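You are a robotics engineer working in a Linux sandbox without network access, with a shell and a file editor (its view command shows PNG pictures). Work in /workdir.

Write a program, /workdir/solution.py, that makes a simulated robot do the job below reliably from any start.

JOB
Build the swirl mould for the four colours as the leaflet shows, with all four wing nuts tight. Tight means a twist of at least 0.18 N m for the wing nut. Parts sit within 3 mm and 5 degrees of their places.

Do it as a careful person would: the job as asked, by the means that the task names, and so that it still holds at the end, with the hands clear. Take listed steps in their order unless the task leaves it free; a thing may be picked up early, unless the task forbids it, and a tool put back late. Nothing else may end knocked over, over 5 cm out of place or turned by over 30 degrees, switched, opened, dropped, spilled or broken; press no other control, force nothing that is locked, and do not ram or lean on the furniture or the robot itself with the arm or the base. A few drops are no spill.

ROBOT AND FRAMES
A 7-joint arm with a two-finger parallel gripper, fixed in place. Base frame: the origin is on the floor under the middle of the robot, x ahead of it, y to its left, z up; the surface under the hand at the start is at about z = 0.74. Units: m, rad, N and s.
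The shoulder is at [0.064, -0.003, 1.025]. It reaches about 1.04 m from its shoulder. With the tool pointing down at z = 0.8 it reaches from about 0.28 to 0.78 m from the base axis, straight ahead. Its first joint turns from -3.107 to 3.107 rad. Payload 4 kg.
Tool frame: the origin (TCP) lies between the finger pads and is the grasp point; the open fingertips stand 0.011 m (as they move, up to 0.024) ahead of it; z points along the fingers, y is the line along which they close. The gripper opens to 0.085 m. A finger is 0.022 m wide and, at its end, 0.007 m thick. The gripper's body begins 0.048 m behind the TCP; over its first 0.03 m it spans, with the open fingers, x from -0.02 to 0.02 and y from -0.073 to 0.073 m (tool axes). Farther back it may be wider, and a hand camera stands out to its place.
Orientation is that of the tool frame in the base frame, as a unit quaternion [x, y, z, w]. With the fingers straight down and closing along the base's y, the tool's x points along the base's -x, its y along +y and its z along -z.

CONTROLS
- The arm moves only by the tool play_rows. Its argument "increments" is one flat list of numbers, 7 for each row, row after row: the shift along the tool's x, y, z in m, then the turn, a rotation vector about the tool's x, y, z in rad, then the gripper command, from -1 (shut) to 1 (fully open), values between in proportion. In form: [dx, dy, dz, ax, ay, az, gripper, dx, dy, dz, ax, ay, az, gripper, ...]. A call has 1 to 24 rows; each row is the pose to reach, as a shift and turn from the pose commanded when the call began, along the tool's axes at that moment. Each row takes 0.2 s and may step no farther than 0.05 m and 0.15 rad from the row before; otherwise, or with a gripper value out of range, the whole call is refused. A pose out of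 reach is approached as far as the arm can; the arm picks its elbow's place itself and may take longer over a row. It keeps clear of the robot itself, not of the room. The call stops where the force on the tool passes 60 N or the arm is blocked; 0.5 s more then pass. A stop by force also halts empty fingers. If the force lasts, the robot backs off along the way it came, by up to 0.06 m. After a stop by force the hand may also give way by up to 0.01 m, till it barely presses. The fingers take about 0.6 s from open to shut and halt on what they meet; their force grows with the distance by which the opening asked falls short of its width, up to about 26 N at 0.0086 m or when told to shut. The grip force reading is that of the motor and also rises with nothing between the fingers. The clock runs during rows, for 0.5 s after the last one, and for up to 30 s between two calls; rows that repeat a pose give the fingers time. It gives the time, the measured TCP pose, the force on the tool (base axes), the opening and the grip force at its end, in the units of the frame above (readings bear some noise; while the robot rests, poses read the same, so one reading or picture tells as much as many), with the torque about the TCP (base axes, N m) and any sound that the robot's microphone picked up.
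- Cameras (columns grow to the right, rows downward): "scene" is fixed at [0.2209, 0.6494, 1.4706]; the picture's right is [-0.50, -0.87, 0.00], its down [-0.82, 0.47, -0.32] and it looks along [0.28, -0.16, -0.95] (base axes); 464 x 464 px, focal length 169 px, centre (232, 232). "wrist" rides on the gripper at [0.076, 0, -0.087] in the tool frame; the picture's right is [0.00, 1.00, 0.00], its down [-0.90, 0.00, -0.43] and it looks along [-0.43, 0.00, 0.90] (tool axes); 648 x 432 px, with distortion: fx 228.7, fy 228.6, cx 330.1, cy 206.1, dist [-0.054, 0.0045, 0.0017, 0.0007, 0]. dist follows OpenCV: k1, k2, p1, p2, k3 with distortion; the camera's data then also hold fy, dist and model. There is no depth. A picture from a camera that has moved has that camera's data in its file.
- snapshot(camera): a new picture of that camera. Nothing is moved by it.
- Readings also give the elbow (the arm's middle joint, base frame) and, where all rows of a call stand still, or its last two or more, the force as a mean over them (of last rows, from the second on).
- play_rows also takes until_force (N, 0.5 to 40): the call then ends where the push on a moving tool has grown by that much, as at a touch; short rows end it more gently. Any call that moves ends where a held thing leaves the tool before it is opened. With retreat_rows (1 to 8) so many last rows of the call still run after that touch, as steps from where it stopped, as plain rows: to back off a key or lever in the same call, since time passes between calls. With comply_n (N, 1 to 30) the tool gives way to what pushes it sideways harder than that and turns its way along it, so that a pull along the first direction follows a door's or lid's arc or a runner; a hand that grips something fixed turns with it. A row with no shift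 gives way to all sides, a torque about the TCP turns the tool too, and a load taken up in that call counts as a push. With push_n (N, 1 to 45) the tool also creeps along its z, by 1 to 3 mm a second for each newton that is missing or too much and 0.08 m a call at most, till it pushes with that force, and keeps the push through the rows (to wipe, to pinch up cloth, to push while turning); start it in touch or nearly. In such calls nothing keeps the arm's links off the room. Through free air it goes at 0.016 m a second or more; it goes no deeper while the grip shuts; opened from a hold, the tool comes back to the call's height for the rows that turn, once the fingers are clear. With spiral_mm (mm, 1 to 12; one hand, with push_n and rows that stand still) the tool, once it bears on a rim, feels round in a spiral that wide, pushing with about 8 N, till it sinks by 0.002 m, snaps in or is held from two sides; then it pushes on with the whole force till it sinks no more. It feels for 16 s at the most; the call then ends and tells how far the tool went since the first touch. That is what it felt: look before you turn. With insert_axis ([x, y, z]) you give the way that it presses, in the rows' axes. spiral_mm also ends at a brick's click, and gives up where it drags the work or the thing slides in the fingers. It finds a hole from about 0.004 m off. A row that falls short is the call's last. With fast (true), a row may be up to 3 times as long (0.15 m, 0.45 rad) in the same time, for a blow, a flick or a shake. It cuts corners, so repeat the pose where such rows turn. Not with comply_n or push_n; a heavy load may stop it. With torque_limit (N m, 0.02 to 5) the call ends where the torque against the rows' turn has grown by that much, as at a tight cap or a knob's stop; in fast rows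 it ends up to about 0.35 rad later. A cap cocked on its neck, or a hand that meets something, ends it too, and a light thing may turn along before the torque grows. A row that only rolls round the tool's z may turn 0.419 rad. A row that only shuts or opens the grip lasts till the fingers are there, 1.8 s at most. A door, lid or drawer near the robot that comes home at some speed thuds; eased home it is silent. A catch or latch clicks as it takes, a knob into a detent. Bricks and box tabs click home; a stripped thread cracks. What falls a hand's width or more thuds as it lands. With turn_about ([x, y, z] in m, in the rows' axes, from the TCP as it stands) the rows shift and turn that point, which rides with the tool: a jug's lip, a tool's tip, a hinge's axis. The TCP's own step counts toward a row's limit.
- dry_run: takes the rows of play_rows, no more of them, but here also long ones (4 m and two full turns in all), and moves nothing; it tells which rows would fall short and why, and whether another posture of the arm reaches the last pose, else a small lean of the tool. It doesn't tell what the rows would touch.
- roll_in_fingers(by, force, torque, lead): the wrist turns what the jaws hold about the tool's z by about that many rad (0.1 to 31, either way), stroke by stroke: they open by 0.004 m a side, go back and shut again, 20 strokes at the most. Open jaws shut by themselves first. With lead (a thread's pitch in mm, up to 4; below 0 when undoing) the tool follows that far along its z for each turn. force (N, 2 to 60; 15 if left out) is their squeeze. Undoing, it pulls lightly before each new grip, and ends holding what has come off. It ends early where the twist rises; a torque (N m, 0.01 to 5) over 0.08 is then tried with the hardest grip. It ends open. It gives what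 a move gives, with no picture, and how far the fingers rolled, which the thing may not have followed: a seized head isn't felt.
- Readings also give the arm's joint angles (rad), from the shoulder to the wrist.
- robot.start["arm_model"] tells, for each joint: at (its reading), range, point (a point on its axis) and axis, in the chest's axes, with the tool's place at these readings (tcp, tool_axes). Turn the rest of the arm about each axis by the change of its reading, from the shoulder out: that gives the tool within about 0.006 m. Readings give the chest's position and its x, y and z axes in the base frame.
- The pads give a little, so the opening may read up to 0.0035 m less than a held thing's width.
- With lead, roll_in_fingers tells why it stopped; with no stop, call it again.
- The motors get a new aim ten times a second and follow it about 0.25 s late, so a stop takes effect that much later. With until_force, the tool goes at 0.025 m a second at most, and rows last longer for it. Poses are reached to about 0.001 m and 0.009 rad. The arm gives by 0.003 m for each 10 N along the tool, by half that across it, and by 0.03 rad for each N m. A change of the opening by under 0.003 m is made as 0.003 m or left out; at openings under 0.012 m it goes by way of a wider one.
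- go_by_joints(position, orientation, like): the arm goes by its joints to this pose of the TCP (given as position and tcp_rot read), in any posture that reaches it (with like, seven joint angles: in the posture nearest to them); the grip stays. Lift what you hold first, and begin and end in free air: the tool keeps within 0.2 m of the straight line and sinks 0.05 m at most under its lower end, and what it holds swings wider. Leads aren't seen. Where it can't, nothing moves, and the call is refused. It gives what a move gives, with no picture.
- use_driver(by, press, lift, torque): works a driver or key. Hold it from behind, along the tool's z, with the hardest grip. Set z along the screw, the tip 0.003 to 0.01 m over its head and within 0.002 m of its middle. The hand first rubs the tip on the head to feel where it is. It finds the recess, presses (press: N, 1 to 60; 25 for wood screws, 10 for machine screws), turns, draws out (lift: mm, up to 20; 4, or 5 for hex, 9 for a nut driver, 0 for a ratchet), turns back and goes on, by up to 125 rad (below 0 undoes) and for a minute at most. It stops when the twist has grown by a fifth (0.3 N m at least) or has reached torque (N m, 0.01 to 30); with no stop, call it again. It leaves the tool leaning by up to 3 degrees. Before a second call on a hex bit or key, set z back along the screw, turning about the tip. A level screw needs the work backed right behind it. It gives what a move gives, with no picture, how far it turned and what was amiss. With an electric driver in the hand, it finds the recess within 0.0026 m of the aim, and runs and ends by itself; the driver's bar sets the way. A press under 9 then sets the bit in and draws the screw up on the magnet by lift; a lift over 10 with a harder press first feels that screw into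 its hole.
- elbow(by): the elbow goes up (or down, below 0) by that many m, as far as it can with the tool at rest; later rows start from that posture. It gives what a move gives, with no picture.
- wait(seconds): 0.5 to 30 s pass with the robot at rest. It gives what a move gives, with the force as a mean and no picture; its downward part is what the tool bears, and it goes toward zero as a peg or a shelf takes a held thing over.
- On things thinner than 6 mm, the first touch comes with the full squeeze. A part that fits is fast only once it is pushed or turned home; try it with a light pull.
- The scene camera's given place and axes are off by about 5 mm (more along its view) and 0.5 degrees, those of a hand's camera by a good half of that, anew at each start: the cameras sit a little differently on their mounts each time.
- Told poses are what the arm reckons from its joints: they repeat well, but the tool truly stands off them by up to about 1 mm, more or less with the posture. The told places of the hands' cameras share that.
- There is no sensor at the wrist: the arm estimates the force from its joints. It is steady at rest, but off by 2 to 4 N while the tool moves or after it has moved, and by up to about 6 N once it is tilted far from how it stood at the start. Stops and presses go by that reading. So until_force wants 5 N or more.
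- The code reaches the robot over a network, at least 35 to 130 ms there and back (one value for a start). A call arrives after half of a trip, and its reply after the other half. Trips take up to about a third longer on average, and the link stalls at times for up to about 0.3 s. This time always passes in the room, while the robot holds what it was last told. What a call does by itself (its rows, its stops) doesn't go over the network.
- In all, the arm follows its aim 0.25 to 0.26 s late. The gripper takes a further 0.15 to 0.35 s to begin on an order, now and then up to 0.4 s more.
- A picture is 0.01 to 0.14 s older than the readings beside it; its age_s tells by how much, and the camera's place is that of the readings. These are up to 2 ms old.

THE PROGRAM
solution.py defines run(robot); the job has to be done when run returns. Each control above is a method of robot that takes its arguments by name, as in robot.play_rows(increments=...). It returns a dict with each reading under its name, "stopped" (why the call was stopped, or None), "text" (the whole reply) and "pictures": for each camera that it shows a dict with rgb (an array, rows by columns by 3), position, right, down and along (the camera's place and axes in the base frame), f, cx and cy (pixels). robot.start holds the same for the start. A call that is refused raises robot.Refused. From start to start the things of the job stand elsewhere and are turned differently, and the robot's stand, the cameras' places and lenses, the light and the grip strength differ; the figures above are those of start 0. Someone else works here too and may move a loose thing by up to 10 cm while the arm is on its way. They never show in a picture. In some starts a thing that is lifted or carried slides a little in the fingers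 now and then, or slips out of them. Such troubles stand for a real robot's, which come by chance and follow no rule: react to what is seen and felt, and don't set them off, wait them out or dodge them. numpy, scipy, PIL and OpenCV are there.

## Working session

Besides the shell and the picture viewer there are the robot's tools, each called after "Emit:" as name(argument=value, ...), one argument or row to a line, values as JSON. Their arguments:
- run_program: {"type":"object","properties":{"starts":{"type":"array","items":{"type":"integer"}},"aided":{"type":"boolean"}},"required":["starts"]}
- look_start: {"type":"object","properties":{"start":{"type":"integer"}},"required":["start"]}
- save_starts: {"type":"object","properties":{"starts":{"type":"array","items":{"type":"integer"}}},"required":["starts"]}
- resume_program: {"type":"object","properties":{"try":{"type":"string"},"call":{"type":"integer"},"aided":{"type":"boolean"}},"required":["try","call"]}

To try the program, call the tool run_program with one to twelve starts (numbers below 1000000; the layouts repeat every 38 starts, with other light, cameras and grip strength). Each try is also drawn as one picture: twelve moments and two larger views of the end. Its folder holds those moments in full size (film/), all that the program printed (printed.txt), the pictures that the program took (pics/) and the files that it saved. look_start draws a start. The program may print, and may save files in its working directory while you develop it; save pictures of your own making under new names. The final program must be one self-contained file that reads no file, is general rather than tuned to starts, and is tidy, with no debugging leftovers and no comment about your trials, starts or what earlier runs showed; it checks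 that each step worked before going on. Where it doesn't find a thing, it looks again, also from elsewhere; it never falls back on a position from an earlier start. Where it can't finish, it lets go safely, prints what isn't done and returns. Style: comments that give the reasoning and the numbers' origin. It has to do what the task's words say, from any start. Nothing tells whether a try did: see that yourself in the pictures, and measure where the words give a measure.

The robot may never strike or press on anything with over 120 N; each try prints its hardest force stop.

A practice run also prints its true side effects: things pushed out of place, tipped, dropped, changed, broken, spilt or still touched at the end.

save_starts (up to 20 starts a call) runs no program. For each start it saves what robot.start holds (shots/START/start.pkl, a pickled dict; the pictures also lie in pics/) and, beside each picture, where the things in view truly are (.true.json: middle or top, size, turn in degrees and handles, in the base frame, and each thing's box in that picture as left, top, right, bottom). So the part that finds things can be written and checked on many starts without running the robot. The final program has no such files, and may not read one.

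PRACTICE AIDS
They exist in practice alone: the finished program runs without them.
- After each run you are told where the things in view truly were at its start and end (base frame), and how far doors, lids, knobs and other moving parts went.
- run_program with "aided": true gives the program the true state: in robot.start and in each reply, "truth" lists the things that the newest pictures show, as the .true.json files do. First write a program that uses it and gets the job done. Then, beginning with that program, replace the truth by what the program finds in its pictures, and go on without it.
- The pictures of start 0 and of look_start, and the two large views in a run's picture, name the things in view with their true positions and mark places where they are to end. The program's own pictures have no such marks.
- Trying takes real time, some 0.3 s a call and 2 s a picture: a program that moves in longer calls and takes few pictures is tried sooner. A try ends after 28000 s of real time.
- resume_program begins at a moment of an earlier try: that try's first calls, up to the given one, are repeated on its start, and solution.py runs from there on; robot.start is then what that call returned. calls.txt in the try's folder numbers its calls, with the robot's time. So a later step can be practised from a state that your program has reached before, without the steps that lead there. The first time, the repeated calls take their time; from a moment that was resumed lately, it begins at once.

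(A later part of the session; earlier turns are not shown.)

```bash
cd /workdir; cat src/50_plan.py src/60_mould.py
```

```text
# ---------------------------------------------------------------------------
# Planning: what stands where, how a part can be held, and the ways between.
# ---------------------------------------------------------------------------


class Thing:
    def __init__(self, shape, T, seat=None):
        self.shape, self.pose = shape, T
        self.seat = seat  # its place in the base's frame, once it is built in

    @property
    def boxes(self):
        return placed(self.shape.boxes, self.pose)


TABLE_HALF, BOARD_HALF = TABLE_TOP.boxes[0, 4, :2], WALL_BOARD.boxes[0, 4, :2]


class World:
    def __init__(self, table):
        self.table = table
        self.things = []
        self.cloth = np.zeros((0, 3))  # points on the cloth that lies about
        self.keep_out = NO_BOXES  # no part is set down here

    @property
    def room(self):
        """The table's plane, and its ends and back as walls: the room's walls and a cupboard stand right there."""
        x, y = TABLE_HALF / MM
        return placed(np.vstack([box((-x - 300, x), (-y, y), (-100, 0)), box((x, x + 200), (-y, y), (0, 900)),
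                                 box((-x - 300, x), (y, y + 200), (0, 900)), box((-x, x), (-y - 200, -y), (0, 900))]),
                      self.table)

    def all_of(self, *shapes):
        return [thing for thing in self.things if not shapes or thing.shape in shapes]

    def loose(self, *shapes):
        return [thing for thing in self.all_of(*shapes) if thing.seat is None]

    def built(self, *shapes):
        return [thing for thing in self.all_of(*shapes) if thing.seat is not None]

    @property
    def base(self):
        return self.all_of(BASE)[0]

    def move_mould(self, T):
        change = T @ inv(self.base.pose)
        for thing in self.built():
            thing.pose = change @ thing.pose

    def boxes(self, *without):
        return np.vstack([NO_BOXES] + [thing.boxes for thing in self.things if thing not in without])

    def obstacles(self, *without):
        """Heights are known better than places, so these are sunk by 2 mm: MARGIN then leaves 1 mm overhead."""
        return placed(np.vstack([self.room, self.boxes(*without)]), shift(z=-2 * MM))

    def ground(self, points, margin):
        """The height of the one flat top, table or board, that lies under all these points, or None."""
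        def depth(T, half):
            return (half - np.abs(carry(inv(T), points)[:, :2])).min(1)

        for board in self.all_of(WALL_BOARD, DIVIDER_BOARD):
            inside = depth(board.pose, BOARD_HALF)
            if inside.max() > -margin:
                return TABLE + BOARD_TOP * MM if inside.min() > margin else None
        to_cloth = np.linalg.norm((self.cloth[:, None] - points)[..., :2], axis=2).min(initial=1)
        return TABLE if min(depth(self.table, TABLE_HALF).min(), to_cloth - 0.015) > margin else None


MARGIN = 3 * MM
STAND_OFF = 0.06  # the hand looks from this far back before it takes hold
PULL_OUT = 0.035  # more than the deepest holder, 25 mm
OVERHEAD = TABLE + 0.135  # nothing but the leaflet stands higher than the mould's 114 mm

Grasp = namedtuple("Grasp", "pose width cost")
ACROSS = {"x": turn_z(np.pi / 2), "y": np.eye(4), "z": turn_x(np.pi / 2)}


def grasps(shape, axis, width, contact, bites, cost=0.0, leans=range(-70, 71, 10)):
    """Holds across one of the part's axes. The pads' tips pass the contact point by a bite (mm); a short one costs."""
    found = []
    for lean, bite, flip in itertools.product(leans, bites, (0, np.pi)):
        T = (pose(np.array(contact) * MM) @ ACROSS[axis] @ turn_y(np.pi - lean * DEG)
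             @ shift(z=bite * MM - fingertip(width * MM)) @ turn_z(flip))
        if clearance(placed(hand((width + 1) * MM), T), shape.boxes) > 0:
            found.append(Grasp(T, width * MM, cost + 0.04 * (bites[0] - bite)))
    return found


def half_turn(axis, height):
    return shift(z=height * MM) @ pose(turn=np.pi * np.eye(3)["xyz".index(axis)]) @ shift(z=-height * MM)


AROUND = range(-180, 180, 10)
# The first hold of each part is the usual one. The others serve where it lies on its side or far off.
GRASPS = {
    WALL: [grasp for x in (0, -20, 20) for grasp in grasps(WALL, "y", 20, (x, 0, 55), (16,), abs(x) / 50)]
    + grasps(WALL, "z", 70, (0, 0, 35), (7, 3), 1, AROUND),
    PIN: grasps(PIN, "y", 10, (0, 0, 95), (5, 2)) + grasps(PIN, "y", 10, (0, 0, 85), (3, 0), 0.5),
    END: grasps(END, "y", 12, (0, 0, 57), (12,)) + grasps(END, "y", 12, (-33, 0, 57), (10,), 0.5)
    + grasps(END, "y", 12, (33, 0, 57), (10,), 0.5) + grasps(END, "z", 70, (0, 0, 35), (4, 0, -3), 1, AROUND),
    DIVIDER: grasps(DIVIDER, "y", 3, (TAB_X, 0, 84), (11, 7)),
    COMB: grasps(COMB, "y", 22, (0, 0, 22), (3.5, 1, -2), 0, AROUND)
    + [grasp for x in (-53, 53) for grasp in grasps(COMB, "z", 11, (x, 0, 22.5), (8, 3), 1, (-90, 90))],
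    BAR: [grasp for x in (0, -17, 17, -34, 34)
          for grasp in grasps(BAR, "y", 30, (x, 0, 4), (2.5, 0.5, -1.5, -3.5), abs(x) / 60)],
    NUT: grasps(NUT, "x", 34.6, (0, 0, 15), (7, 5, 3, 1, -1), 0, AROUND) + grasps(NUT, "z", 20.8, (0, 0, 10.4), (5, 2, -1), 1, AROUND),
}
# Turns that leave a part looking the same.
SAME = {
    WALL: [np.eye(4), half_turn("y", 35)],
    PIN: [turn_z(angle * DEG) @ flip for angle in range(0, 360, 15) for flip in (np.eye(4), half_turn("y", 50))],
    END: [np.eye(4), half_turn("y", 35)],
    DIVIDER: [np.eye(4)],
    COMB: [np.eye(4), turn_z(np.pi)],
    BAR: [np.eye(4)] + [half_turn(axis, 4) for axis in "xyz"],
    NUT: [np.eye(4), turn_z(np.pi)],
}
# Tilts, in degrees about its length, from which a part let go on the table falls upright.
# Both stay well under the angle at which it would tip the other way, some 35 degrees.
TILTS = {COMB: (0, -16, 16, -24, 24), NUT: (0, -10, 10, -18, 18)}


def strain(T):
    """How awkward a pose is for the arm: infinite out of reach, and growing near the joints' stops."""
    angles = joints(T)
    if angles is None:
        return np.inf
    nearness = 1 - np.minimum(angles - JOINT_LOW, JOINT_HIGH - angles) / (1, 0.2, 1, 0.3, 0.5, 0.3, 0.8)
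    return (np.maximum(nearness, 0) ** 2).sum()


def effort(tool, rise):
    """Cost of a tool pose that is reached along the fingers and left straight up, or the other way round."""
    cost = strain(tool) if tool[2, 2] < 0.05 else np.inf
    if cost < np.inf:
        cost = max(cost, strain(tool @ shift(z=-STAND_OFF)), strain(moved(tool, rise * UP)))
    return cost + 2 * (1 + tool[2, 2])


def opening_for(tool, width, rise, obstacles):
    """The widest useful opening with which the hand fits in at this pose, or None."""
    def free(opening, poses):
        boxes = hand(opening)
        return all(clearance(placed(boxes, T), obstacles, 2 * MARGIN) >= MARGIN for T in poses)

    if free(width, [moved(tool, far * UP) for far in spaced(0, rise, 0.03)]):
        for spare in (22 * MM, 14 * MM, 8 * MM):
            if free(min(width + spare, WIDEST), [tool @ shift(z=-far) for far in spaced(0, STAND_OFF, 0.02)]):
                return min(width + spare, WIDEST)
    return None


Stop = namedtuple("Stop", "cost part opening")  # the part's pose where the hand takes or leaves it
Move = namedtuple("Move", "cost grasp take leave")


def best_stop(shape, poses, grasp, rise, obstacles):
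    """The cheapest of a part's poses, and of their look-alikes, that the hand can serve with this grasp."""
    options = [(effort(T @ same @ grasp.pose, rise) + 4 * (1 - abs(T[2, 2])), T @ same) for T in poses for same in SAME[shape]]
    for cost, T in sorted(options, key=lambda option: option[0]):
        opening = opening_for(T @ grasp.pose, grasp.width, rise, obstacles) if cost < np.inf else None
        if opening:
            return Stop(cost + 30 * (grasp.width + 22 * MM - opening), T, opening)
    return None


def best_move(shape, start, goals, rise, obstacles, choice):
    """The cheapest way to carry a part from its pose to one of the goals in one grasp, or None."""
    def least(grasp):
        return grasp.cost + sum(2 + 2 * min((T @ same @ grasp.pose)[2, 2] for T in poses for same in SAME[shape][:4])
                                for poses in ([start], goals))

    best = None
    for bound, grasp in sorted(((least(grasp), grasp) for grasp in choice), key=lambda option: option[0]):
        if best and bound >= best.cost:
            break
        take = best_stop(shape, [start], grasp, PULL_OUT, obstacles)
        leave = take and best_stop(shape, goals, grasp, rise, obstacles)
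        if leave and (not best or grasp.cost + take.cost + leave.cost < best.cost):
            best = Move(grasp.cost + take.cost + leave.cost, grasp, take, leave)
    return best


def free_spots(world, thing, count=5):
    """Places on the bare table, within easy reach and with most room around them."""
    boxes = np.vstack([world.boxes(thing), world.keep_out])
    probe = box((-1, 1), (-1, 1), (0, 60))
    grid = [from_polar(azimuth, radius, TABLE, 0)[:3, 3] for radius in np.arange(0.34, 0.68, 0.02)
            for azimuth in np.arange(-2, 2.6, 0.02 / radius)]
    rated = [(np.abs(np.hypot(*(spot - SHOULDER)[:2]) - 0.52) / 5 - clearance(placed(probe, pose(spot)), boxes, 0.09), spot)
             for spot in grid if world.on_table(spot, 0.05)]
    spots = []
    for _, spot in sorted(rated, key=lambda option: option[0]):
        if len(spots) < count and all(np.linalg.norm(spot - other) > 0.05 for other in spots):
            spots.append(spot)
    return spots


def set_down_poses(world, thing, spot, turn):
    """A part's poses on a spot, turned so and then all the way round, where it keeps clear of other things."""
    boxes = np.vstack([world.boxes(thing), world.keep_out])
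    poses = [resting(thing.shape, pose(spot) @ turn_z(yaw * DEG) @ turn) for yaw in range(0, 360, 15)]
    poses = [moved(T, (spot - corners(placed(thing.shape.boxes, T)).mean(0)) * (1, 1, 0)) for T in poses]
    return [T for T in poses if clearance(placed(thing.shape.boxes, T), boxes) > 0.012
            and world.on_table(corners(placed(thing.shape.boxes, T)), 0.015).all()]


def best_set_down(world, thing):
    """A move onto the bare table that stands the part up or, failing that, brings it nearer as it lies."""
    shape, obstacles = thing.shape, world.obstacles(thing)
    upright = [turn_x(tilt * DEG) for tilt in TILTS.get(shape, (0,))]
    on_end = [turn_y(np.pi / 2)] if shape is END else []  # lying flat, an end can only be stood on its short side
    spots = free_spots(world, thing)
    for turns, spot in itertools.product((upright, on_end, [moved(thing.pose, -thing.pose[:3, 3])]), spots):
        poses = [T for turn in turns for T in set_down_poses(world, thing, spot, turn)]
        move = poses and best_move(shape, thing.pose, poses, PULL_OUT, obstacles, GRASPS[shape])
        if move:
            return move
    return None


def climb(T, height, radius):
    """Poses from T up to a height, drawn in towards the robot where the reach ends, and at last to the radius."""
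    polar = to_polar(T)
    poses = [T]
    for polar[2] in spaced(polar[2], max(height, polar[2]), 0.02)[1:]:
        while joints(from_polar(*polar)) is None and polar[1] > 0.4:
            polar[1] -= 0.005
        poses.append(from_polar(*polar))
    polar[1] = min(polar[1], radius)
    return poses + [from_polar(*polar)]


def route(start, goal, load, obstacles):
    """Rows up, across and down that keep the load (boxes in the tool frame) clear, or None."""
    def room(T):
        return clearance(placed(load, T), obstacles, 0.02)

    def level(T):
        return T[2, 3] + OVERHEAD - corners(placed(load, T))[:, 2].min()

    def fine(poses, least):
        angles = [joints(T) for T in poses[1:]]
        return (all(a is not None for a in angles) and np.abs(np.diff(angles, axis=0)).max(initial=0) < 0.7
                and all(room(T) > least for T in poses))

    for extra, radius in itertools.product((0, 0.04, 0.09, 0.15), (1, 0.58, 0.46)):
        up, down = (climb(T, level(T) + extra, radius) for T in (start, goal))
        across = [at_height(T, max(T[2, 3], level(T))) for T in arc(up[-1], down[-1])]
        if (fine(up, min(room(start), 0.012) - 2 * MM) and fine(down, min(room(goal), 0.012) - 2 * MM)
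                and fine(across, min(room(up[-1]), room(down[-1])) - 5 * MM)):
            # The arm lags and would cut the corners, so it gets a row to catch up at each.
            return rows_along(up) + [up[-1]] + rows_along(across) + [down[-1]] + rows_along(down[::-1])
    return None


# ---------------------------------------------------------------------------
# The mould: where each part belongs, in the base's frame.
# ---------------------------------------------------------------------------

RIM = PLATE + WALL_HEIGHT  # the top of walls, ends and dividers
PIN_FOOT = 8


def seat_at(x, y, z, yaw):
    return pose(np.array([x, y, z]) * MM, (0, 0, yaw * DEG))


# The leaflet's steps. The +y side of walls and ends, with the grooves, looks inwards. The outer
# dividers have their tabs at one end and the middle one at the other.
SEATS = {
    WALL: [seat_at(0, -ROW_Y, PLATE, 0), seat_at(0, ROW_Y, PLATE, 180)],
    PIN: [seat_at(0, y, PIN_FOOT, 0) for y in (-ROW_Y, ROW_Y)],
    END: [seat_at(END_X, 0, PLATE, 90), seat_at(-END_X, 0, PLATE, -90)],
    DIVIDER: [seat_at(0, -PITCH, PLATE, 0), seat_at(0, 0, PLATE, 180), seat_at(0, PITCH, PLATE, 0)],
    COMB: [seat_at(0, 0, RIM - 17, 90)],
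    BAR: [seat_at(x, 0, RIM, 90) for x in (-STUD_X, STUD_X)],
    NUT: [seat_at(x, y, RIM + 8, 0) for x, y in STUDS],
}
# How far above its seat a part first meets what it has to slide over or into.
ENTRY = {WALL: (STUD_TOP - PLATE) * MM, PIN: (RIM - PIN_FOOT) * MM, END: WALL_HEIGHT * MM, DIVIDER: WALL_HEIGHT * MM,
         COMB: (PIN_FOOT + 100 - RIM) * MM, BAR: (STUD_TOP - RIM) * MM, NUT: (STUD_TOP - RIM - 8) * MM}
HOVER = 7 * MM  # above the entry, while the part is lined up
# The parts that guide another one in, and how far from its middle they do so.
GUIDES = {PIN: (WALL, 0), END: (WALL, 46 * MM), DIVIDER: (END, 108 * MM), COMB: (PIN, ROW_Y * MM)}
SCREW_REACH = 0.68  # a nut is turned with the tool straight down, which reaches 0.69 m at that height


def open_seats(world, shape):
    return [seat for seat in SEATS[shape] if not any(thing.seat is seat for thing in world.built())]


def lined_up(world, shape, seat):
    """A seat in the robot's frame, shifted and turned by the play that its guides have taken up."""
    T = world.base.pose @ seat
    if shape not in GUIDES:
        return T
    kind, half = GUIDES[shape]
    offsets = []
    for side in (-1, 1):
        point = carry(T, (side * half, 0, RIM * MM - seat[2, 3]))
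        guide = min(world.built(kind), key=lambda thing: np.linalg.norm(thing.pose[:2, 3] - point[:2]))
        drawn = upright_like(guide, world.base.pose @ guide.seat)
        offsets.append((carry(guide.pose @ inv(drawn), point) - point) @ T[:3, :3])
    (x0, y0, _), (x1, y1, _) = offsets
    return T @ shift((x0 + x1) / 2, (y0 + y1) / 2) @ turn_z((y1 - y0) / (2 * half) if half else 0)


def upright_like(thing, T):
    """The look-alike of the pose T that is nearest to the thing's own."""
    return min((T @ same for same in SAME[thing.shape]), key=lambda other: gap(other, thing.pose)[1])


def stud_reach(T):
    return np.hypot(*(carry(T, [(x * MM, y * MM, 0) for x, y in STUDS]) - SHOULDER)[:, :2].T).max()


def haul_path(world, movable):
    """Poses of the base for a short slide that brings all studs within reach, past all but the movable things."""
    start = world.base.pose
    boxes = world.boxes(*world.built(), *movable)
    least = min(4 * MM, clearance(placed(BASE.boxes, start), boxes) - 0.5 * MM)
    along, aside = (world.table[:3, axis] for axis in (0, 1))

    def slid(pull, side, turn):
        return moved(start @ turn_z(turn), side * aside - pull * along)

    def free(T):
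        plate = placed(BASE.boxes, T)
        return clearance(plate, boxes, 0.01) > least and world.on_table(corners(plate), 0.01).all()

    options = itertools.product(np.arange(0, 0.25, 0.01), np.arange(-20, 21) * 4 * MM, np.arange(-30, 31) * 2 * DEG)
    for pull, side, turn in sorted(options, key=lambda option: np.hypot(np.hypot(*option[:2]), 0.1 * option[2])):
        goal = slid(pull, side, turn)
        if stud_reach(goal) < SCREW_REACH - 4 * MM and free(goal):
            for via in (slid(share * pull, side, turn) for share in (1, 0.5, 0)):
                path = rows_along([start, via, goal], 0.01)
                if all(free(T) for T in path):
                    return path
    return None
```

```bash
cd /workdir; cat src/70_hands.py dev/aid.py dev/main1.py dev/data.py dev/sim.py dev/t_find.py
```

```text
# ---------------------------------------------------------------------------
# Handling: look, take, carry, slide home.
# ---------------------------------------------------------------------------


SEEN = 0.5  # share of its edges that a thing shows when it is where the fit has it
TOUCH = 7  # N; the force reading is off by up to 4 N on the move
CREEP = 8 * MM  # rows this short end gently at a touch


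class Hands:
    def __init__(self, robot):
        self.robot = robot
        self.arm = Arm(robot)
        self.mount = inv(self.arm.tcp) @ camera_place(robot.start["pictures"]["wrist"])
        self.world = None
        self.held = None
        self.grip = self.taken = None  # the held thing's pose in the tool frame: as last seen, and as taken

    def look(self):
        data = self.robot.snapshot(camera="wrist")["pictures"]["wrist"]
        if self.held:
            self.held.pose = self.arm.tcp @ self.grip
        return Picture(data, self.arm.tcp, self.arm.opening, self.mount)

    def follow(self, rows, jaws=None):
        """A move through free air, which has to arrive."""
        stopped = self.arm.play(rows, jaws)
        if stopped or np.any(np.greater(gap(self.arm.tcp, rows[-1]), (4 * MM, 2 * DEG))):
            self.arm.aim = self.arm.aim if stopped else self.arm.tcp
            raise Trouble(f"the arm did not get where it should ({stopped or 'it fell short'})")
        self.arm.sync()

    def go(self, target, jaws=None):
        self.follow(rows_along([self.arm.aim, target]), jaws)

    def travel(self, goal, jaws=None):
        load = hand(max(self.arm.opening, jaws or 0))
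        if self.held:
            load = np.vstack([load, placed(self.held.shape.boxes, self.grip)])
        rows = route(self.arm.aim, goal, load, self.world.obstacles(self.held))
        if not rows:
            raise Trouble("there is no clear way")
        self.follow(rows, jaws)

    def locate(self, thing, picture):
        """One picture tells little of depth, so the thing keeps its height and tilt."""
        found = fit(thing.shape, thing.pose, [picture], self.world.boxes(thing), spread(3, 0.2, 0.2, 3), search=10)
        if found.support < SEEN:
            raise Trouble(f"the {thing.shape.name} is not where it was")
        thing.pose = found.pose

    def locate_held(self, picture):
        """A held part sits as it was taken, unless the picture agrees clearly better with its having slid."""
        shape, others = self.held.shape, self.world.boxes(self.held)
        pads_at = picture.tool @ shift(z=fingertip(picture.opening) - 8 * MM)

        def attempt(slide, turn, search):
            play = [slide * MM, 0.3 * MM, slide * MM, 0.4 * DEG, turn * DEG, 0.4 * DEG]
            return fit(shape, picture.tool @ self.taken, [picture], others, play, pads_at, search)

        found, slid = attempt(0.6, 0.3, 4), attempt(3, 3, 14)
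        if slid.support > found.support + 0.1:
            found, self.taken = slid, inv(picture.tool) @ slid.pose
        if found.support < SEEN:
            raise Trouble(f"the {shape.name} has moved in the fingers")
        self.held.pose, self.grip = found.pose, inv(picture.tool) @ found.pose

    def locate_mould(self, picture, parts=()):
        """Fits the mould as a whole, then each of these parts within its play."""
        world = self.world
        built = world.built()
        T = pose((*world.base.pose[:2, 3], TABLE), heading(world.base.pose[:3, 0]) * UP)
        found = fit(joined(built, world.base.pose), T, [picture], world.boxes(*built), spread(2, 0.4, 0.05, 1))
        if found.support < SEEN:
            raise Trouble("the mould is not where it was")
        world.move_mould(found.pose)
        for thing in parts:
            T = upright_like(thing, world.base.pose @ thing.seat)
            found = fit(thing.shape, T, [picture], world.boxes(thing), spread(0.7, 0.05, 0.05, 0.4), search=4)
            if found.support > SEEN and found.count > 15:
                thing.pose = found.pose

    def take(self, thing, move):
        thing.pose = move.take.part
        self.travel(thing.pose @ move.grasp.pose @ shift(z=-STAND_OFF), move.take.opening)
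        self.locate(thing, self.look())
        tool = thing.pose @ move.grasp.pose
        self.go(tool @ shift(z=-0.035))
        if self.arm.go(tool, step=CREEP, until_force=TOUCH) and gap(self.arm.tcp, tool)[0] > 2.5 * MM:
            raise Trouble(f"the fingers met something on their way to the {thing.shape.name}")
        self.arm.set_jaws(0)
        if not -4.5 * MM < self.arm.opening - move.grasp.width < 2 * MM:
            raise Trouble(f"the fingers missed the {thing.shape.name}")
        # The pads square the part up; along them it stays where the arm found it.
        off = inv(self.arm.tcp) @ tool
        self.held = thing
        self.grip = self.taken = pose(off[:3, 3] * (1, 0, 1), rotvec(off) * (0, 1, 0)) @ inv(move.grasp.pose)

    def lift(self, height):
        self.follow(rows_along([self.arm.aim, moved(self.arm.aim, height * UP)], 0.015))

    def let_go(self, opening):
        self.held.pose, self.held = self.arm.tcp @ self.grip, None
        self.arm.set_jaws(opening)
        self.follow(rows_along([self.arm.aim, self.arm.aim @ shift(z=-STAND_OFF)], 0.02))

    def sink(self, height, pushes=1):
        """Lowers the held part's origin to a height, pushing on past so many touches. Tells if it got there."""
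        for _ in range(pushes):
            above = (self.arm.tcp @ self.grip)[2, 3] - height
            self.arm.go(moved(self.arm.aim, -(above + 1.5 * MM) * UP), step=CREEP, until_force=TOUCH)
            if (self.arm.tcp @ self.grip)[2, 3] < height + 2 * MM:
                return True
        return False

    def set_down(self, move):
        thing = self.held
        self.travel(moved(move.leave.part, PULL_OUT * UP) @ inv(self.grip))
        self.locate_held(self.look())
        self.go(moved(move.leave.part, 0.01 * UP) @ inv(self.grip))
        self.sink(move.leave.part[2, 3])
        self.let_go(move.leave.opening)
        if thing.pose[2, 2] > 0.9:
            thing.pose = resting(thing.shape, pose(thing.pose[:3, 3], heading(thing.pose[:3, 0]) * UP))

    def line_up(self, seat, same, nudge):
        """Brings the held part over its seat. Both show in the same picture, so the camera's errors cancel."""
        shape = self.held.shape
        guides = self.world.built(GUIDES[shape][0]) if shape in GUIDES else []
        for _ in range(4):
            picture = self.look()
            self.locate_held(picture)
            self.locate_mould(picture, guides)
            home = moved(lined_up(self.world, shape, seat), nudge)
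            target = moved(home, (ENTRY[shape] + HOVER) * UP) @ same
            far, angle = gap(self.held.pose, target)
            if angle > 0.5 * DEG:
                self.go(target @ inv(self.grip))
                continue
            # The arm aims in steps of half a degree. What is left of the turn is evened out about the part's foot.
            foot = inv(same)[:3, 3]
            offset = carry(target, foot) - carry(self.held.pose, foot)
            if np.hypot(*offset[:2]) > 0.5 * MM or offset[2] < -3 * MM:
                self.go(moved(self.arm.aim, self.arm.tcp[:3, 3] + offset - self.arm.aim[:3, 3]))
            if far < 3 * MM:
                break
        return home @ same

    def slide_in(self, seat, move, depth):
        """Lines the held part up and lowers it by depth past the entry. Where it catches, it tries a little aside."""
        shape = self.held.shape
        same = inv(self.world.base.pose @ seat) @ move.leave.part
        same = min(SAME[shape], key=lambda other: gap(other, same)[1])
        self.travel(moved(self.world.base.pose @ seat @ same, (ENTRY[shape] + HOVER + 0.015) * UP) @ inv(self.grip))
        for x, y in [(0, 0), (0, 0), (1, 0), (-1, 0), (0, 1), (0, -1), (1, 1), (-1, -1), (1, -1), (-1, 1)]:
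            home = self.line_up(seat, same, self.world.base.pose[:3, :3] @ (x, y, 0) * 0.9 * MM)
            entry = home[2, 3] + ENTRY[shape]
            if self.sink(entry - min(depth, 7 * MM)):
                # A long part that catches at one end turns in the fingers without any force to speak of.
                before = self.grip
                self.locate_held(self.look())
                if farthest(shape, before, self.grip) < 3 * MM and self.sink(entry - depth, 3):
                    return home
            self.lift(entry + HOVER - (self.arm.tcp @ self.grip)[2, 3])
        raise Trouble(f"the {shape.name} does not go in")


import pickle, time, sys
LOG=open('log.txt','w')
def log(*a):
    print(*a,file=LOG,flush=True)
KIND={'mould base':BASE,'brass pin':PIN,'long mould wall':WALL,'slotted mould end':END,'divider':DIVIDER,'spacer comb':COMB,'clamp bar':BAR,'wing nut':NUT,'divider board':DIVIDER_BOARD,'mould wall board':WALL_BOARD,'swirl mould leaflet':LEAFLET}
def true_pose(t):
    s=KIND[t['name']]; T=pose(t['centre'],(0,0,t['yaw']*DEG))
    if s is BAR: T=T@turn_z(np.pi/2)
    if s is LEAFLET: return at_height(T,0.74)@shift(0,-0.0965,0.003)@turn_x(55*DEG)
    if t['tilt']>45: T=T@turn_x(np.pi/2)
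    return T@shift(z=-t['size'][2]/2)
def fmt(T): return f"{np.round(T[:3,3]/MM,1).tolist()} {np.round(rotvec(T)/DEG,2).tolist()}"
class Spy:
    def __init__(s,robot):
        s.r=robot; s.start=robot.start; s.Refused=robot.Refused; s.n=0; s.truth=[]
    def __getattr__(s,name):
        f=getattr(s.r,name)
        def g(**k):
            o=f(**k); s.n+=1
            if name=='snapshot':
                tr=o.get('truth',[]); s.truth=tr['things'] if isinstance(tr,dict) else tr
                log(f'#{s.n} snapshot')
            elif name=='dry_run': log(f'#{s.n} dry',o['text'])
            else:
                kk={a:b for a,b in k.items() if a!='increments'}
                log(f"#{s.n} {name} {len(k.get('increments',[]))//7} {kk or ''} t={o['time_s']} p={o['position']} F={o['force']} M={o['ft_torque']} op={o['opening']} ff={o['finger_force']} j3={o['joint angles'][2]} {o['stopped'] or ''}",{a:b for a,b in o.items() if a not in('stopped','text','time_s','position','tcp_rot','force','ft_torque','opening','finger_force','joint angles','elbow','chest position','chest axes','pictures','truth') and not a.startswith('joints allow')} or '')
            return o
        return g
_fit=fit; FITS=open('fits.pkl','wb'); NPIC=[0]
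_look=Hands.look
def look(self):
    p=_look(self); NPIC[0]+=1; p.k=NPIC[0]
    pickle.dump(('pic',p.k,p.tool,p.opening,self.mount,self.robot.n),FITS); FITS.flush()
    return p
Hands.look=look
def fit(shape,T,pictures,others,spread,axes=None,search=6,**k):
    f=_fit(shape,T,pictures,others,spread,axes,search,**k)
    if len(pictures)<3:
        log(f'   fit {shape.name} p{pictures[0].k} n={f.count} s={f.support:.2f} d={fmt(inv(T)@f.pose)}')
        pickle.dump(('fit',[p.k for p in pictures],shape.name if shape.name!='mould' else (shape.edges.astype(np.float32),shape.radii.astype(np.float32),shape.cores),T,others.astype(np.float32),spread,axes,search,f.pose,f.support),FITS); FITS.flush()
    return f
def table_from_scene(st):
    sc=st['pictures']['scene']
    p=Picture(sc,np.eye(4),0.085,camera_place(sc))
    xs=np.arange(-0.8,1.5,0.005); X,Y=np.meshgrid(xs,xs)
    px=p.project(np.dstack([X,Y,0*X+TABLE])); o=sample(p.rgb,px)*p.inside(px)[...,None]
    l=np.log(o+4); a=l[...,0]-l[...,1]; b=l[...,1]-l[...,2]
    m=((a>0.08)&(a<0.6)&(b>0.15)&(b<0.75)).astype(np.uint8)
    m=cv2.morphologyEx(m,cv2.MORPH_OPEN,np.ones((5,5)))
    n,lab,stt,c=cv2.connectedComponentsWithStats(cv2.dilate(m,np.ones((9,9))))
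    k=1+np.argmax(stt[1:,4])
    pts=np.c_[X[(lab==k)&(m>0)],Y[(lab==k)&(m>0)]].astype(np.float32)
    r=cv2.minAreaRect(pts); ang=round(r[2]%90/45)%2*45*DEG
    u=np.array([np.cos(ang),np.sin(ang)]); v=np.array([-u[1],u[0]])
    far=np.percentile(pts@u,99.8); right=np.percentile(pts@v,0.3)
    return pose((*((far-0.4)*u+(right+0.66)*v),TABLE),(0,0,ang)),np.array([0.4,0.66])
def snap(shape,T):
    k=np.argmax(abs(T[2,:3])); ax=T[:3,k]*np.sign(T[2,k])
    if ax[2]<np.cos(2.5*DEG): return T
    c=carry(T,corners(shape.boxes).mean(0)); U=pose(c,np.cross(ax,UP))@pose(-c)@T
    low=corners(placed(shape.boxes,U))[:,2].min()-TABLE; lev=round(low/0.008)*0.008
    return resting(shape,U,TABLE+lev) if abs(lev-low)<0.003 else T
def aided_survey(h):
    w=h.world=World(*table_from_scene(h.robot.start)); pics=[]; truth={}
    az=heading(w.table[:3,0])
    for a,roll in ((-30,90),(-12,90),(6,90),(24,90),(30,-90),(12,-90),(-6,-90)):
        h.follow(rows_along(arc(h.arm.aim,from_polar(az+a*DEG,0.55,1.07,roll*DEG)))); pics.append(h.look())
        for t in h.robot.truth: truth[(t['name'],tuple(t['centre']))]=t
    w.things=[Thing(KIND[t['name']],true_pose(t)) for t in truth.values() if t['name'] in KIND]
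    w.base.seat=np.eye(4)
    h.mount=calibrate(pics,h.mount,w.base.pose,w.boxes(w.base))
    for p in pics: p.set_mount(h.mount)
    for t in w.things:
        if t.shape in GRASPS or t.shape is BASE:
            inits=[t.pose]
            if t.shape is NUT and abs(t.pose[2,2])<0.5: inits.append(t.pose@half_turn('x',10.4))
            t.pose=max((fit(t.shape,T,pics,w.boxes(t),spread(2,2,3,2)) for T in inits),key=lambda f:f.support).pose
            t.pose=snap(t.shape,t.pose)
    log([t.shape.name for t in w.things])
def save_state(h,name):
    pickle.dump(dict(table=h.world.table,half=h.world.half,mount=h.mount,aim=h.arm.aim,jaws=h.arm.jaws,n=h.robot.n,
        things=[(t.shape.name,t.pose,None if t.seat is None else (-1 if t.shape is BASE else [s is t.seat for s in SEATS[t.shape]].index(True))) for t in h.world.things]),open(name,'wb'))
    log('STATE',name,'after call',h.robot.n)
def load_state(robot,name):
    d=pickle.load(open(name,'rb')); h=Hands.__new__(Hands); h.robot=robot; h.arm=Arm(robot); h.arm.aim=d['aim']; h.arm.jaws=d['jaws']; h.mount=d['mount']; h.held=h.grip=None
    h.world=World(d['table'],d['half']); S={s.name:s for s in KIND.values()}; robot.n=d['n']
    for n,T,k in d['things']:
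        t=Thing(S[n],T); t.seat=None if k is None else np.eye(4) if k<0 else SEATS[S[n]][k]; h.world.things.append(t)
    return h
def haul(h):
    w=h.world; mov=w.loose(NUT)+w.loose(COMB); path=haul_path(w,mov)
    wall=w.built(WALL)[0]; rel=inv(w.base.pose)@wall.pose
    move=best_move(WALL,wall.pose,[path[-1]@rel],0.01,w.obstacles(wall,w.base,*mov),GRASPS[WALL])
    h.take(wall,move); tool=inv(w.base.pose)@h.arm.aim
    log('haul',gap(path[0],path[-1]))
    h.arm.play([T@tool for T in path],until_force=25)
    w.move_mould(h.arm.tcp@inv(tool)); h.let_go(move.take.opening)
    h.locate_mould(h.look(),w.built(WALL))
def run(robot):
    robot=Spy(robot); h=Hands(robot); aided_survey(h); w=h.world
    for shape in list(SEATS)[:-1]:
        while open_seats(w,shape):
            if w.built(WALL) and stud_reach(w.base.pose)>SCREW_REACH: haul(h)
            opts=[(best_move(shape,t.pose,[w.base.pose@seat],ENTRY[shape]+HOVER,w.obstacles(t),GRASPS[shape]),t,seat) for t in w.loose(shape) for seat in open_seats(w,shape)]
            move,t,seat=min((o for o in opts if o[0]),key=lambda o:o[0].cost)
            log('=====',shape.name,fmt(move.grasp.pose),move.take.opening,move.leave.opening)
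            h.take(t,move); h.lift(PULL_OUT)
            home=h.slide_in(seat,move,ENTRY[shape]); h.let_go(move.leave.opening)
            t.seat=seat; t.pose=home; pic=h.look(); h.locate_mould(pic,[x for x in w.built() if x is not w.base])
            log('RESULT',shape.name,fmt(inv(upright_like(t,w.base.pose@seat))@t.pose))
            save_state(h,f'state{len(w.built())}.pkl')
import sys,pickle; sys.path.insert(0,'/workdir'); sys.path.insert(0,'/workdir/dev')
from lib import *
import lib
from show import sheet
np.set_printoptions(suppress=True,linewidth=200,precision=3)
KIND={'mould base':BASE,'brass pin':PIN,'long mould wall':WALL,'slotted mould end':END,'divider':DIVIDER,'spacer comb':COMB,'clamp bar':BAR,'wing nut':NUT,'divider board':DIVIDER_BOARD,'mould wall board':WALL_BOARD,'swirl mould leaflet':LEAFLET}
def true_pose(t):
    s=KIND[t['name']]; T=pose(t['centre'],(0,0,t['yaw']*DEG))
    if s is BAR: T=T@turn_z(np.pi/2)
    if s is LEAFLET: return at_height(T,0.74)@shift(0,-0.0965,0.003)@turn_x(55*DEG)
    if t['tilt']>45: T=T@turn_x(np.pi/2)
    return T@shift(z=-t['size'][2]/2)
def tcp_of(r): return pose(r['position'],Rotation.from_quat(r['tcp_rot']).as_rotvec())
def load(i):
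    d=pickle.load(open(f'/workdir/data/s{i}.pkl','rb'))
    M=inv(tcp_of(d['start']))@camera_place(d['start']['pictures']['wrist'])
    pics=[Picture(x['pic'],tcp_of(x['reply']),x['reply']['opening'],M) for x in d['data']]
    th=[(KIND[t['name']],true_pose(t),t) for t in d['truth'] if t['name'] in KIND]
    return pics,th,M,d
def draw(pic,items,others=None,sc=2,col=(255,255,0)):
    im=cv2.resize(pic.rgb,None,fx=sc,fy=sc,interpolation=cv2.INTER_CUBIC).clip(0,255).astype(np.uint8)
    for k,it in enumerate(items):
        s,T=it[:2]
        o=np.vstack([NO_BOXES]+[placed(x[0].boxes,x[1]) for j,x in enumerate(items) if j!=k])
        P,_=seen_edges(s,T,pic,o)
        for u in (pic.project(carry(T,P))+0.5)*sc-0.5: cv2.circle(im,(int(u[0]*16),int(u[1]*16)),12,col,-1,cv2.LINE_AA,4)
    return im
def wire(im,pic,boxes,sc=2,col=(255,0,0)):
    for b in boxes:
        c=corners(b[None])
        for i,j in itertools.combinations(range(8),2):
            if bin(i^j).count('1')==1:
                u=(pic.project(np.linspace(c[i],c[j],6))+0.5)*sc-0.5
                if pic.inside(u/sc,-100).all(): cv2.polylines(im,[(u*16).astype(np.int32)],False,col,1,cv2.LINE_AA,4)
    return im
def things(i):
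    import json
    th={}
    for c in ('scene','wrist'):
        for t in json.load(open(f'/workdir/shots/{i}/pics/000_{c}.true.json'))['things']:
            th[(t['name'],tuple(t['centre']))]=t
    return [(KIND[t['name']],true_pose(t),t) for t in th.values() if t['name'] in KIND]
COL={'base':(150,150,160),'wall':(255,255,255),'pin':(255,200,0),'end':(255,100,160),'divider':(0,200,200),'comb':(120,90,60),'bar':(200,200,255),'nut':(255,60,60),'leaflet':(200,200,120)}
def topview(items,extra=(),sc=500,x0=-0.25,y0=-0.55,n=1.5):
    im=np.zeros((int(n*sc),int(n*sc),3),np.uint8)
    px=lambda P:(np.c_[(y0+n-P[:,1])*sc,(x0+n-P[:,0])*sc]*16).astype(np.int32)
    cv2.circle(im,tuple(int(v) for v in px(SHOULDER[None])[0]),int(0.70*sc*16),(0,90,0),1,cv2.LINE_AA,4)
    for boxes,col in [(placed(it[0].boxes,it[1]),COL.get(it[0].name,(70,90,130))) for it in items]+list(extra):
        for b in boxes: cv2.polylines(im,[cv2.convexHull(px(corners(b[None])))],True,col,1,cv2.LINE_AA,4)
    return im
def table_from_scene(st):
    sc=st['pictures']['scene']
    p=Picture(sc,np.eye(4),0.085,camera_place(sc))
    xs=np.arange(-0.8,1.5,0.005); X,Y=np.meshgrid(xs,xs)
    px=p.project(np.dstack([X,Y,0*X+TABLE])); o=sample(p.rgb,px)*p.inside(px)[...,None]
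    l=np.log(o+4); a=l[...,0]-l[...,1]; b=l[...,1]-l[...,2]
    m=((a>0.08)&(a<0.6)&(b>0.15)&(b<0.75)).astype(np.uint8)
    m=cv2.morphologyEx(m,cv2.MORPH_OPEN,np.ones((5,5)))
    n,lab,stt,c=cv2.connectedComponentsWithStats(cv2.dilate(m,np.ones((9,9))))
    k=1+np.argmax(stt[1:,4])
    pts=np.c_[X[(lab==k)&(m>0)],Y[(lab==k)&(m>0)]].astype(np.float32)
    r=cv2.minAreaRect(pts); ang=round(r[2]%90/45)%2*45*DEG
    u=np.array([np.cos(ang),np.sin(ang)]); v=np.array([-u[1],u[0]])
    far=np.percentile(pts@u,99.8); right=np.percentile(pts@v,0.3)
    return pose((*((far-0.4)*u+(right+0.66)*v),TABLE),(0,0,ang)),np.array([0.4,0.66])
def true_world(i):
    import os
    st=pickle.load(open(f'/workdir/shots/{i}/start.pkl','rb'))
    w=World(*table_from_scene(st)); th=things(i)
    if os.path.exists(f'/workdir/data/s{i}.pkl'):
        for x in load(i)[1]:
            if not any(y[0] is x[0] and np.linalg.norm(np.subtract(x[2]['centre'],y[2]['centre']))<0.004 for y in th): th.append(x)
    w.things=[Thing(s,T) for s,T,t in th]
    def frame(P,Q):
        P=np.array(P)*MM; Q=np.array(Q); a=heading(Q[1]-Q[0])-heading(P[1]-P[0])
        T=turn_z(a); return moved(T,(*(Q.mean(0)[:2]-carry(T,(*P.mean(0),0))[:2]),TABLE))
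    side=lambda t:t.pose[:3,3]@w.table[:3,1]; depth=lambda t:t.pose[:3,3]@w.table[:3,0]
    if not w.all_of(WALL_BOARD): w.things.append(Thing(WALL_BOARD,frame([(35,-75),(35,75)],[t.pose[:3,3] for t in sorted(w.all_of(END),key=depth)])))
    if not w.all_of(DIVIDER_BOARD): w.things.append(Thing(DIVIDER_BOARD,frame([(103,0),(27,0)],[t.pose[:3,3] for t in sorted(w.all_of(DIVIDER),key=side)[::2]])))
    if not w.all_of(LEAFLET): w.things.append(Thing(LEAFLET,w.table@shift(0.07,0.05)@turn_z(-np.pi/2)@shift(z=0.003)@turn_x(55*DEG)))
    w.base.seat=np.eye(4)
    return w
SHAPES={s.name:s for s in KIND.values()}
class Run:
    def __init__(s,name):
        import glob
        s.dir=f'/workdir/runs/{name}'; s.files=sorted(glob.glob(s.dir+'/pics/*_wrist.png')); s.meta={}; s.fits=[]
        f=open(s.dir+'/fits.pkl','rb')
        try:
            while 1:
                r=pickle.load(f)
                if r[0]=='pic': s.meta[r[1]]=r[2:]
                else:
                    sh=SHAPES[r[2]] if isinstance(r[2],str) else Shape('mould','grey',0)
                    if sh.name=='mould': sh.edges,sh.radii,sh.boxes=[x.astype(float) for x in r[2]]; sh.cores=sh.boxes
                    s.fits.append(dict(k=r[1][0],ks=r[1],shape=sh,T=r[3],others=r[4].astype(float),spread=r[5],axes=r[6],search=r[7],out=r[8],support=r[9]))
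        except EOFError: pass
        s.files=s.files[len(s.files)-len(s.meta):]
    def pic(s,k,mount=None):
        import json
        f=s.files[k-1]; d=json.load(open(f[:-3]+'json')); d['rgb']=cv2.imread(f)[:,:,::-1]
        tool,op,M,n=s.meta[k]
        return Picture(d,tool,op,s.meta[max(s.meta)][2] if mount is None else mount)
    def show(s,k,sc=2,key='out'):
        p=s.pic(k); im=cv2.resize(p.rgb,None,fx=sc,fy=sc,interpolation=cv2.INTER_CUBIC).clip(0,255).astype(np.uint8)
        for f in s.fits:
            if k in f['ks']: dots(im,p,f['shape'],f[key],f['others'],sc,(0,255,255) if f['shape'].name=='mould' else (255,255,0))
        return im
def dots(im,p,shape,T,others,sc,col):
    P,_=seen_edges(shape,T,p,others)
    for u in (p.project(carry(T,P))+0.5)*sc-0.5: cv2.circle(im,(int(u[0]*16),int(u[1]*16)),14,col,-1,cv2.LINE_AA,4)
    return im
from data import *
import time
def lean(T): return np.degrees(np.arccos(np.clip(-T[2,2],-1,1)))
def one(i):
    w=true_world(i); out=[]; t0=time.time(); at=[from_polar(heading(w.table[:3,0]),0.5,1.05,0)]
    def do(t,m,tag):
        ob=w.obstacles(t); A=m.take.part@m.grasp.pose; B=m.leave.part@m.grasp.pose
        r1=route(at[0],A@shift(z=-STAND_OFF),hand(m.take.opening),w.obstacles())
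        rise=PULL_OUT if tag else ENTRY[t.shape]+HOVER
        r2=route(moved(A,PULL_OUT*UP),moved(B,rise*UP),np.vstack([hand(m.grasp.width),placed(t.shape.boxes,inv(m.grasp.pose))]),ob)
        at[0]=B@shift(z=-STAND_OFF); t.pose=m.leave.part
        out.append(f"{t.shape.name[0]}{tag}{lean(A):.0f}/{lean(B):.0f}"+('' if r1 else '!R1')+('' if r2 else '!R2'))
    def stage(t):
        m=best_set_down(w,t)
        if not m: out.append(t.shape.name+'!NOSTAGE'); return False
        do(t,m,'s')
        up=t.pose[2,2]
        if up>0.85: t.pose=resting(t.shape,pose(t.pose[:3,3],(0,0,heading(t.pose[:3,0]))))
        return True
    for shape in SEATS:
        tries=0
        while w.loose(shape) and open_seats(w,shape) and tries<8:
            if w.built(WALL) and stud_reach(w.base.pose)>SCREW_REACH:
                mov=w.loose(NUT)+w.loose(COMB); path=haul_path(w,mov)
                if path is None: out.append('!NOHAUL'); return out,w
                w.keep_out=np.vstack([placed(BASE.boxes[:1],T) for T in path])
                for t in mov:
                    if clearance(t.boxes,w.keep_out)<0.004: stage(t)
                d=gap(w.base.pose,path[-1]); out.append(f'H{d[0]*1000:.0f},{d[1]/DEG:.0f}'); w.move_mould(path[-1]); w.keep_out=NO_BOXES
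            opts=[]
            for t in w.loose(shape):
                for seat in open_seats(w,shape):
                    for drop in ((0,0.045) if shape is WALL else (0,)):
                        goals=[moved(w.base.pose@seat,drop*UP)]; ch=GRASPS[shape]
                        if shape is NUT: goals=[goals[0]@turn_z(a*DEG) for a in range(0,180,30)]; ch=[g for g in ch if g.pose[2,2]<-0.999 and g.width>0.03]
                        m=best_move(shape,t.pose,goals,ENTRY[shape]+HOVER-drop,w.obstacles(t),ch)
                        if m: opts.append((m.cost-(100 if drop else 0),t,seat,m)); break
            if opts:
                c,t,seat,m=min(opts,key=lambda o:o[0]); do(t,m,''); t.seat=seat; t.pose=upright_like(t,w.base.pose@seat)
            else:
                tries+=1
                if not any(stage(t) for t in w.loose(shape)): break
        if w.loose(shape): out.append('!LEFT_'+shape.name); return out,w
    out.append(f'{time.time()-t0:.0f}s')
    return out,w
if __name__=='__main__':
    from multiprocessing import Pool
    L=[int(a) for a in sys.argv[1:]] or range(38)
    def f(i): return ' '.join(one(i)[0])
    with Pool(2) as p:
        for i,o in zip(L,p.imap(f,L)): print(i,o,flush=True)
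from data import *
import time
SETS=[0,1,2,3,4,5,6,7,8,9,10,11,12,13,14,17,18,19,22,28,31,33,34,35]
def err(shape,P,th):
    best=(9,0)
    for x in th:
        if x[0] is shape:
            opts=[x[1]@S for S in SAME.get(shape,[np.eye(4),turn_z(np.pi)] if shape is BASE else [np.eye(4)])]
            if shape is NUT and abs(x[1][2,2])<0.7: opts+=[T@half_turn('x',10.4) for T in opts]
            best=min(best,(np.linalg.norm((middle(shape,P)-middle(shape,x[1]))[:2 if 'board' in shape.name else 3]),min(gap(P,T)[1] for T in opts)))
    return best
def report(w,th):
    out=[]
    for shape,kind in KINDS.items():
        got=w.all_of(shape); o=''
        if len(got)<kind.count: o+=f' MISSING{kind.count-len(got)}'
        for t in got:
            e,a=err(shape,t.pose,th)
            if e<5 and(e>(0.01 if shape is LEAFLET else 0.004) or a>(15 if shape in(NUT,PIN) else 2)*DEG): o+=f' ({e*1000:.0f},{a/DEG:.0f})'
        if o: out.append(shape.name+o)
    return '  '.join(out)
def one(i):
    pics,th,M,d=load(i); pics=pics[:9]; t0=time.time()
    wood=wood_colour(pics); w=World(find_table(pics,wood))
    b=[x[1] for x in th if x[0] is BASE][0]; M2=calibrate(pics,M,b)
    for p in pics: p.set_mount(M2)
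    take_stock(w,pics,wood); pickle.dump((w.table,w.cloth,[(t.shape.name,t.pose) for t in w.things]),open(f'/workdir/data/w{i}.pkl','wb'))
    return f'{i} '+report(w,th)+f' cloth {len(w.cloth)} {time.time()-t0:.0f}s'
if __name__=='__main__':
    from multiprocessing import Pool
    with Pool(2) as p:
        for o in p.imap(one,[int(a) for a in sys.argv[1:]] or SETS): print(o,flush=True)
```

View /workdir/start0/pics/000_scene.png

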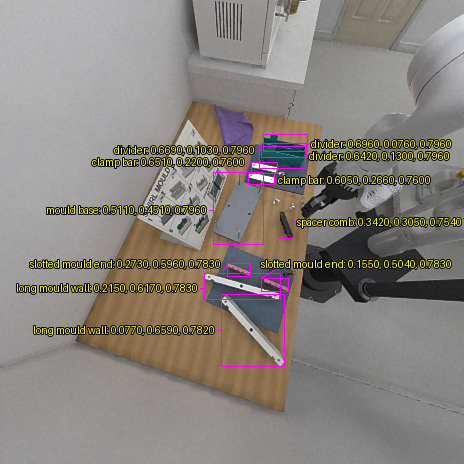

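```bash
cd /workdir; cat dev/collect.py dev/show.py dev/nut6.py lg.sh; ls data runs | head -100; ls runs/015_start0 | head -30; cat tab2.py
```

```text
import pickle
def run(robot):
    arm=Arm(robot); data=[]; truth={}
    def add(o):
        tr=o.get('truth',[])
        if isinstance(tr,dict): tr=tr['things']
        for t in tr: truth[(t['name'],tuple(t['centre']))]=t
    def snap(tag):
        o=robot.snapshot(camera='wrist'); add(o)
        data.append(dict(tag=tag,pic=o['pictures']['wrist'],reply={k:v for k,v in arm.reply.items() if k not in('pictures','truth')}))
    def to(T,jaws=None):
        s=arm.play(swept(arm.aim,T),jaws); e=gap(arm.tcp,T); arm.sync()

    add(robot.start)
    base=[t for t in truth.values() if t['name']=='mould base'][0]['centre']
    az=heading(np.array(base)-SHOULDER)
    for k in range(-4,5):
        if abs(k)==4 and 0: continue
        to(from_polar(round(az/DEG/45)*45*DEG+k*17*DEG,0.55,1.08,np.pi/2)); snap('survey')
    r=min(0.62,np.hypot(base[0]-0.06,base[1]))
    for roll,j in ((100,0.085),(0,0.05),(-100,0.02)):
        to(from_polar(az,r,0.97,roll*DEG),j); snap('cal')
    pickle.dump(dict(data=data,truth=list(truth.values()),start={k:v for k,v in robot.start.items() if k!='truth'}),open('survey.pkl','wb'))
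import cv2,numpy as np,os
def sheet(ims,out,cols,sc=1,labels=None):
    """ims: RGB"""
    if os.path.exists(out): os.remove(out)
    ims=[np.clip(i,0,255).astype(np.uint8) for i in ims]; ims=[np.dstack([i]*3) if i.ndim==2 else i[:,:,::-1] for i in ims]
    ims=[cv2.resize(i,None,fx=sc,fy=sc,interpolation=cv2.INTER_AREA if sc<1 else cv2.INTER_CUBIC) for i in ims]
    h=max(i.shape[0] for i in ims); w=max(i.shape[1] for i in ims)
    ims=[np.ascontiguousarray(np.pad(i,((0,h-i.shape[0]),(0,w-i.shape[1]),(0,0)))) for i in ims]
    for i,l in zip(ims,labels or []): cv2.putText(i,str(l),(4,h-6),0,0.5,(0,255,255),1)
    while len(ims)%cols: ims.append(ims[0]*0)
    cv2.imwrite(out,np.vstack([np.hstack(ims[i:i+cols]) for i in range(0,len(ims),cols)]))
def run(robot):
    robot=Spy(robot); h=load_state(robot,'/workdir/runs/017_start0/stateC.pkl'); w=h.world; a=h.arm; robot.n=322
    h.grip,k,home=pickle.load(open('/workdir/runs/017_start0/held.pkl','rb'))
    a.aim=a.tcp; a.jaws=0.046
    def roll(by,jaws,lead=0,step=0.2,**k):
        n=int(np.ceil(abs(by)/step))
        s=a.play([a.aim@turn_z(by*i/n)@shift(z=lead*by*i/n/2/np.pi) for i in range(1,n+1)],jaws,**k)
        log('     j7',a.reply['joint angles'][6],'lag',round(rotvec(inv(a.tcp)@a.aim)[2],4),round(heading(a.tcp[:3,0]),3)); return s
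    def nut():
        h.look(); log('   NUT',[(t['centre'],t['yaw']) for t in robot.truth if t['name']=='wing nut' and t['centre'][2]>0.8])
    roll(-1.5*np.pi,None); a.set_jaws(0.017); nut()
    for i in range(4):
        s=roll(np.pi,None,0,torque_limit=0.3)
        if s: log(a.reply['text']); break
        a.set_jaws(0.046); roll(-np.pi,None); a.set_jaws(0.017)
    nut()
    for i in range(24):
        roll(0.04,None,0); 
        if a.reply.get('sound'): log(a.reply['text'])
        if i%3==2: nut()
    a.set_jaws(0.046); nut()
#!/bin/bash
# lg.sh run from to
sed -n "$2,$3p" runs/$1/log.txt | sed 's/play_rows/pr/; s/ j3=[-0-9.]*//; s/M=\[[^]]*\] //; s/{.mean force.*//; s/.until_force.: /uf/; s/the force on the tool changed by about/dF/; s/, /,/g' | grep -v snapshot | cut -c1-${4:-130}
data:
s0.pkl
s1.pkl
s10.pkl
s11.pkl
s12.pkl
s13.pkl
s14.pkl
s17.pkl
s18.pkl
s19.pkl
s2.pkl
s22.pkl
s28.pkl
s3.pkl
s31.pkl
s33.pkl
s34.pkl
s35.pkl
s4.pkl
s5.pkl
s6.pkl
s7.pkl
s8.pkl
s9.pkl
w0.pkl
w1.pkl
w10.pkl
w11.pkl
w12.pkl
w13.pkl
w14.pkl
w17.pkl
w18.pkl
w19.pkl
w2.pkl
w22.pkl
w28.pkl
w3.pkl
w31.pkl
w33.pkl
w34.pkl
w35.pkl
w4.pkl
w5.pkl
w6.pkl
w7.pkl
w8.pkl
w9.pkl

runs:
003_start1
004_start10
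005_start0
006_start0
007_start0
008_start1
008_start11
009_start11
010_start0
010_start1
010_start10
010_start11
010_start2
010_start3
010_start4
010_start5
010_start6
010_start7
010_start8
010_start9
011_start11
012_start12
012_start13
012_start14
012_start17
012_start18
012_start19
012_start22
012_start28
012_start31
012_start33
012_start34
012_start35
013_start0
014_start0
015_start0
016_start0
017_start0
018_start0
019_start0
020_start0
021_start0
calls.txt
film
film.png
fits.pkl
log.txt
pics
printed.txt
solution.py
state10.pkl
state11.pkl
state12.pkl
state13.pkl
state2.pkl
state3.pkl
state4.pkl
state5.pkl
state6.pkl
state7.pkl
state8.pkl
state9.pkl
import json,pickle,numpy as np,sys
for i in range(38):
    d=pickle.load(open(f'shots/{i}/start.pkl','rb'))
    th={}
    for c in ('scene','wrist'):
        for t in json.load(open(f'shots/{i}/pics/000_{c}.true.json'))['things']:
            th[(t['name'],tuple(t['centre']))]=t
    T=list(th.values())
    g=lambda n:[t for t in T if t['name']==n]
    f=lambda t:f"({t['centre'][0]:.2f},{t['centre'][1]:.2f},{t['centre'][2]:.3f} y{t['yaw']:.0f} t{t['tilt']})"
    print(i,'P',np.round(d['position'],2),'base',*map(f,g('mould base')),'W',*map(f,g('long mould wall')),'C',*map(f,g('spacer comb')),'D',*map(f,g('divider')[-1:]))
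    print('      N',*map(f,g('wing nut')), {t['name'] for t in T}-{'mould base','long mould wall','spacer comb','divider','wing nut','clamp bar','brass pin','slotted mould end','mould wall board','divider board'} or '')
```

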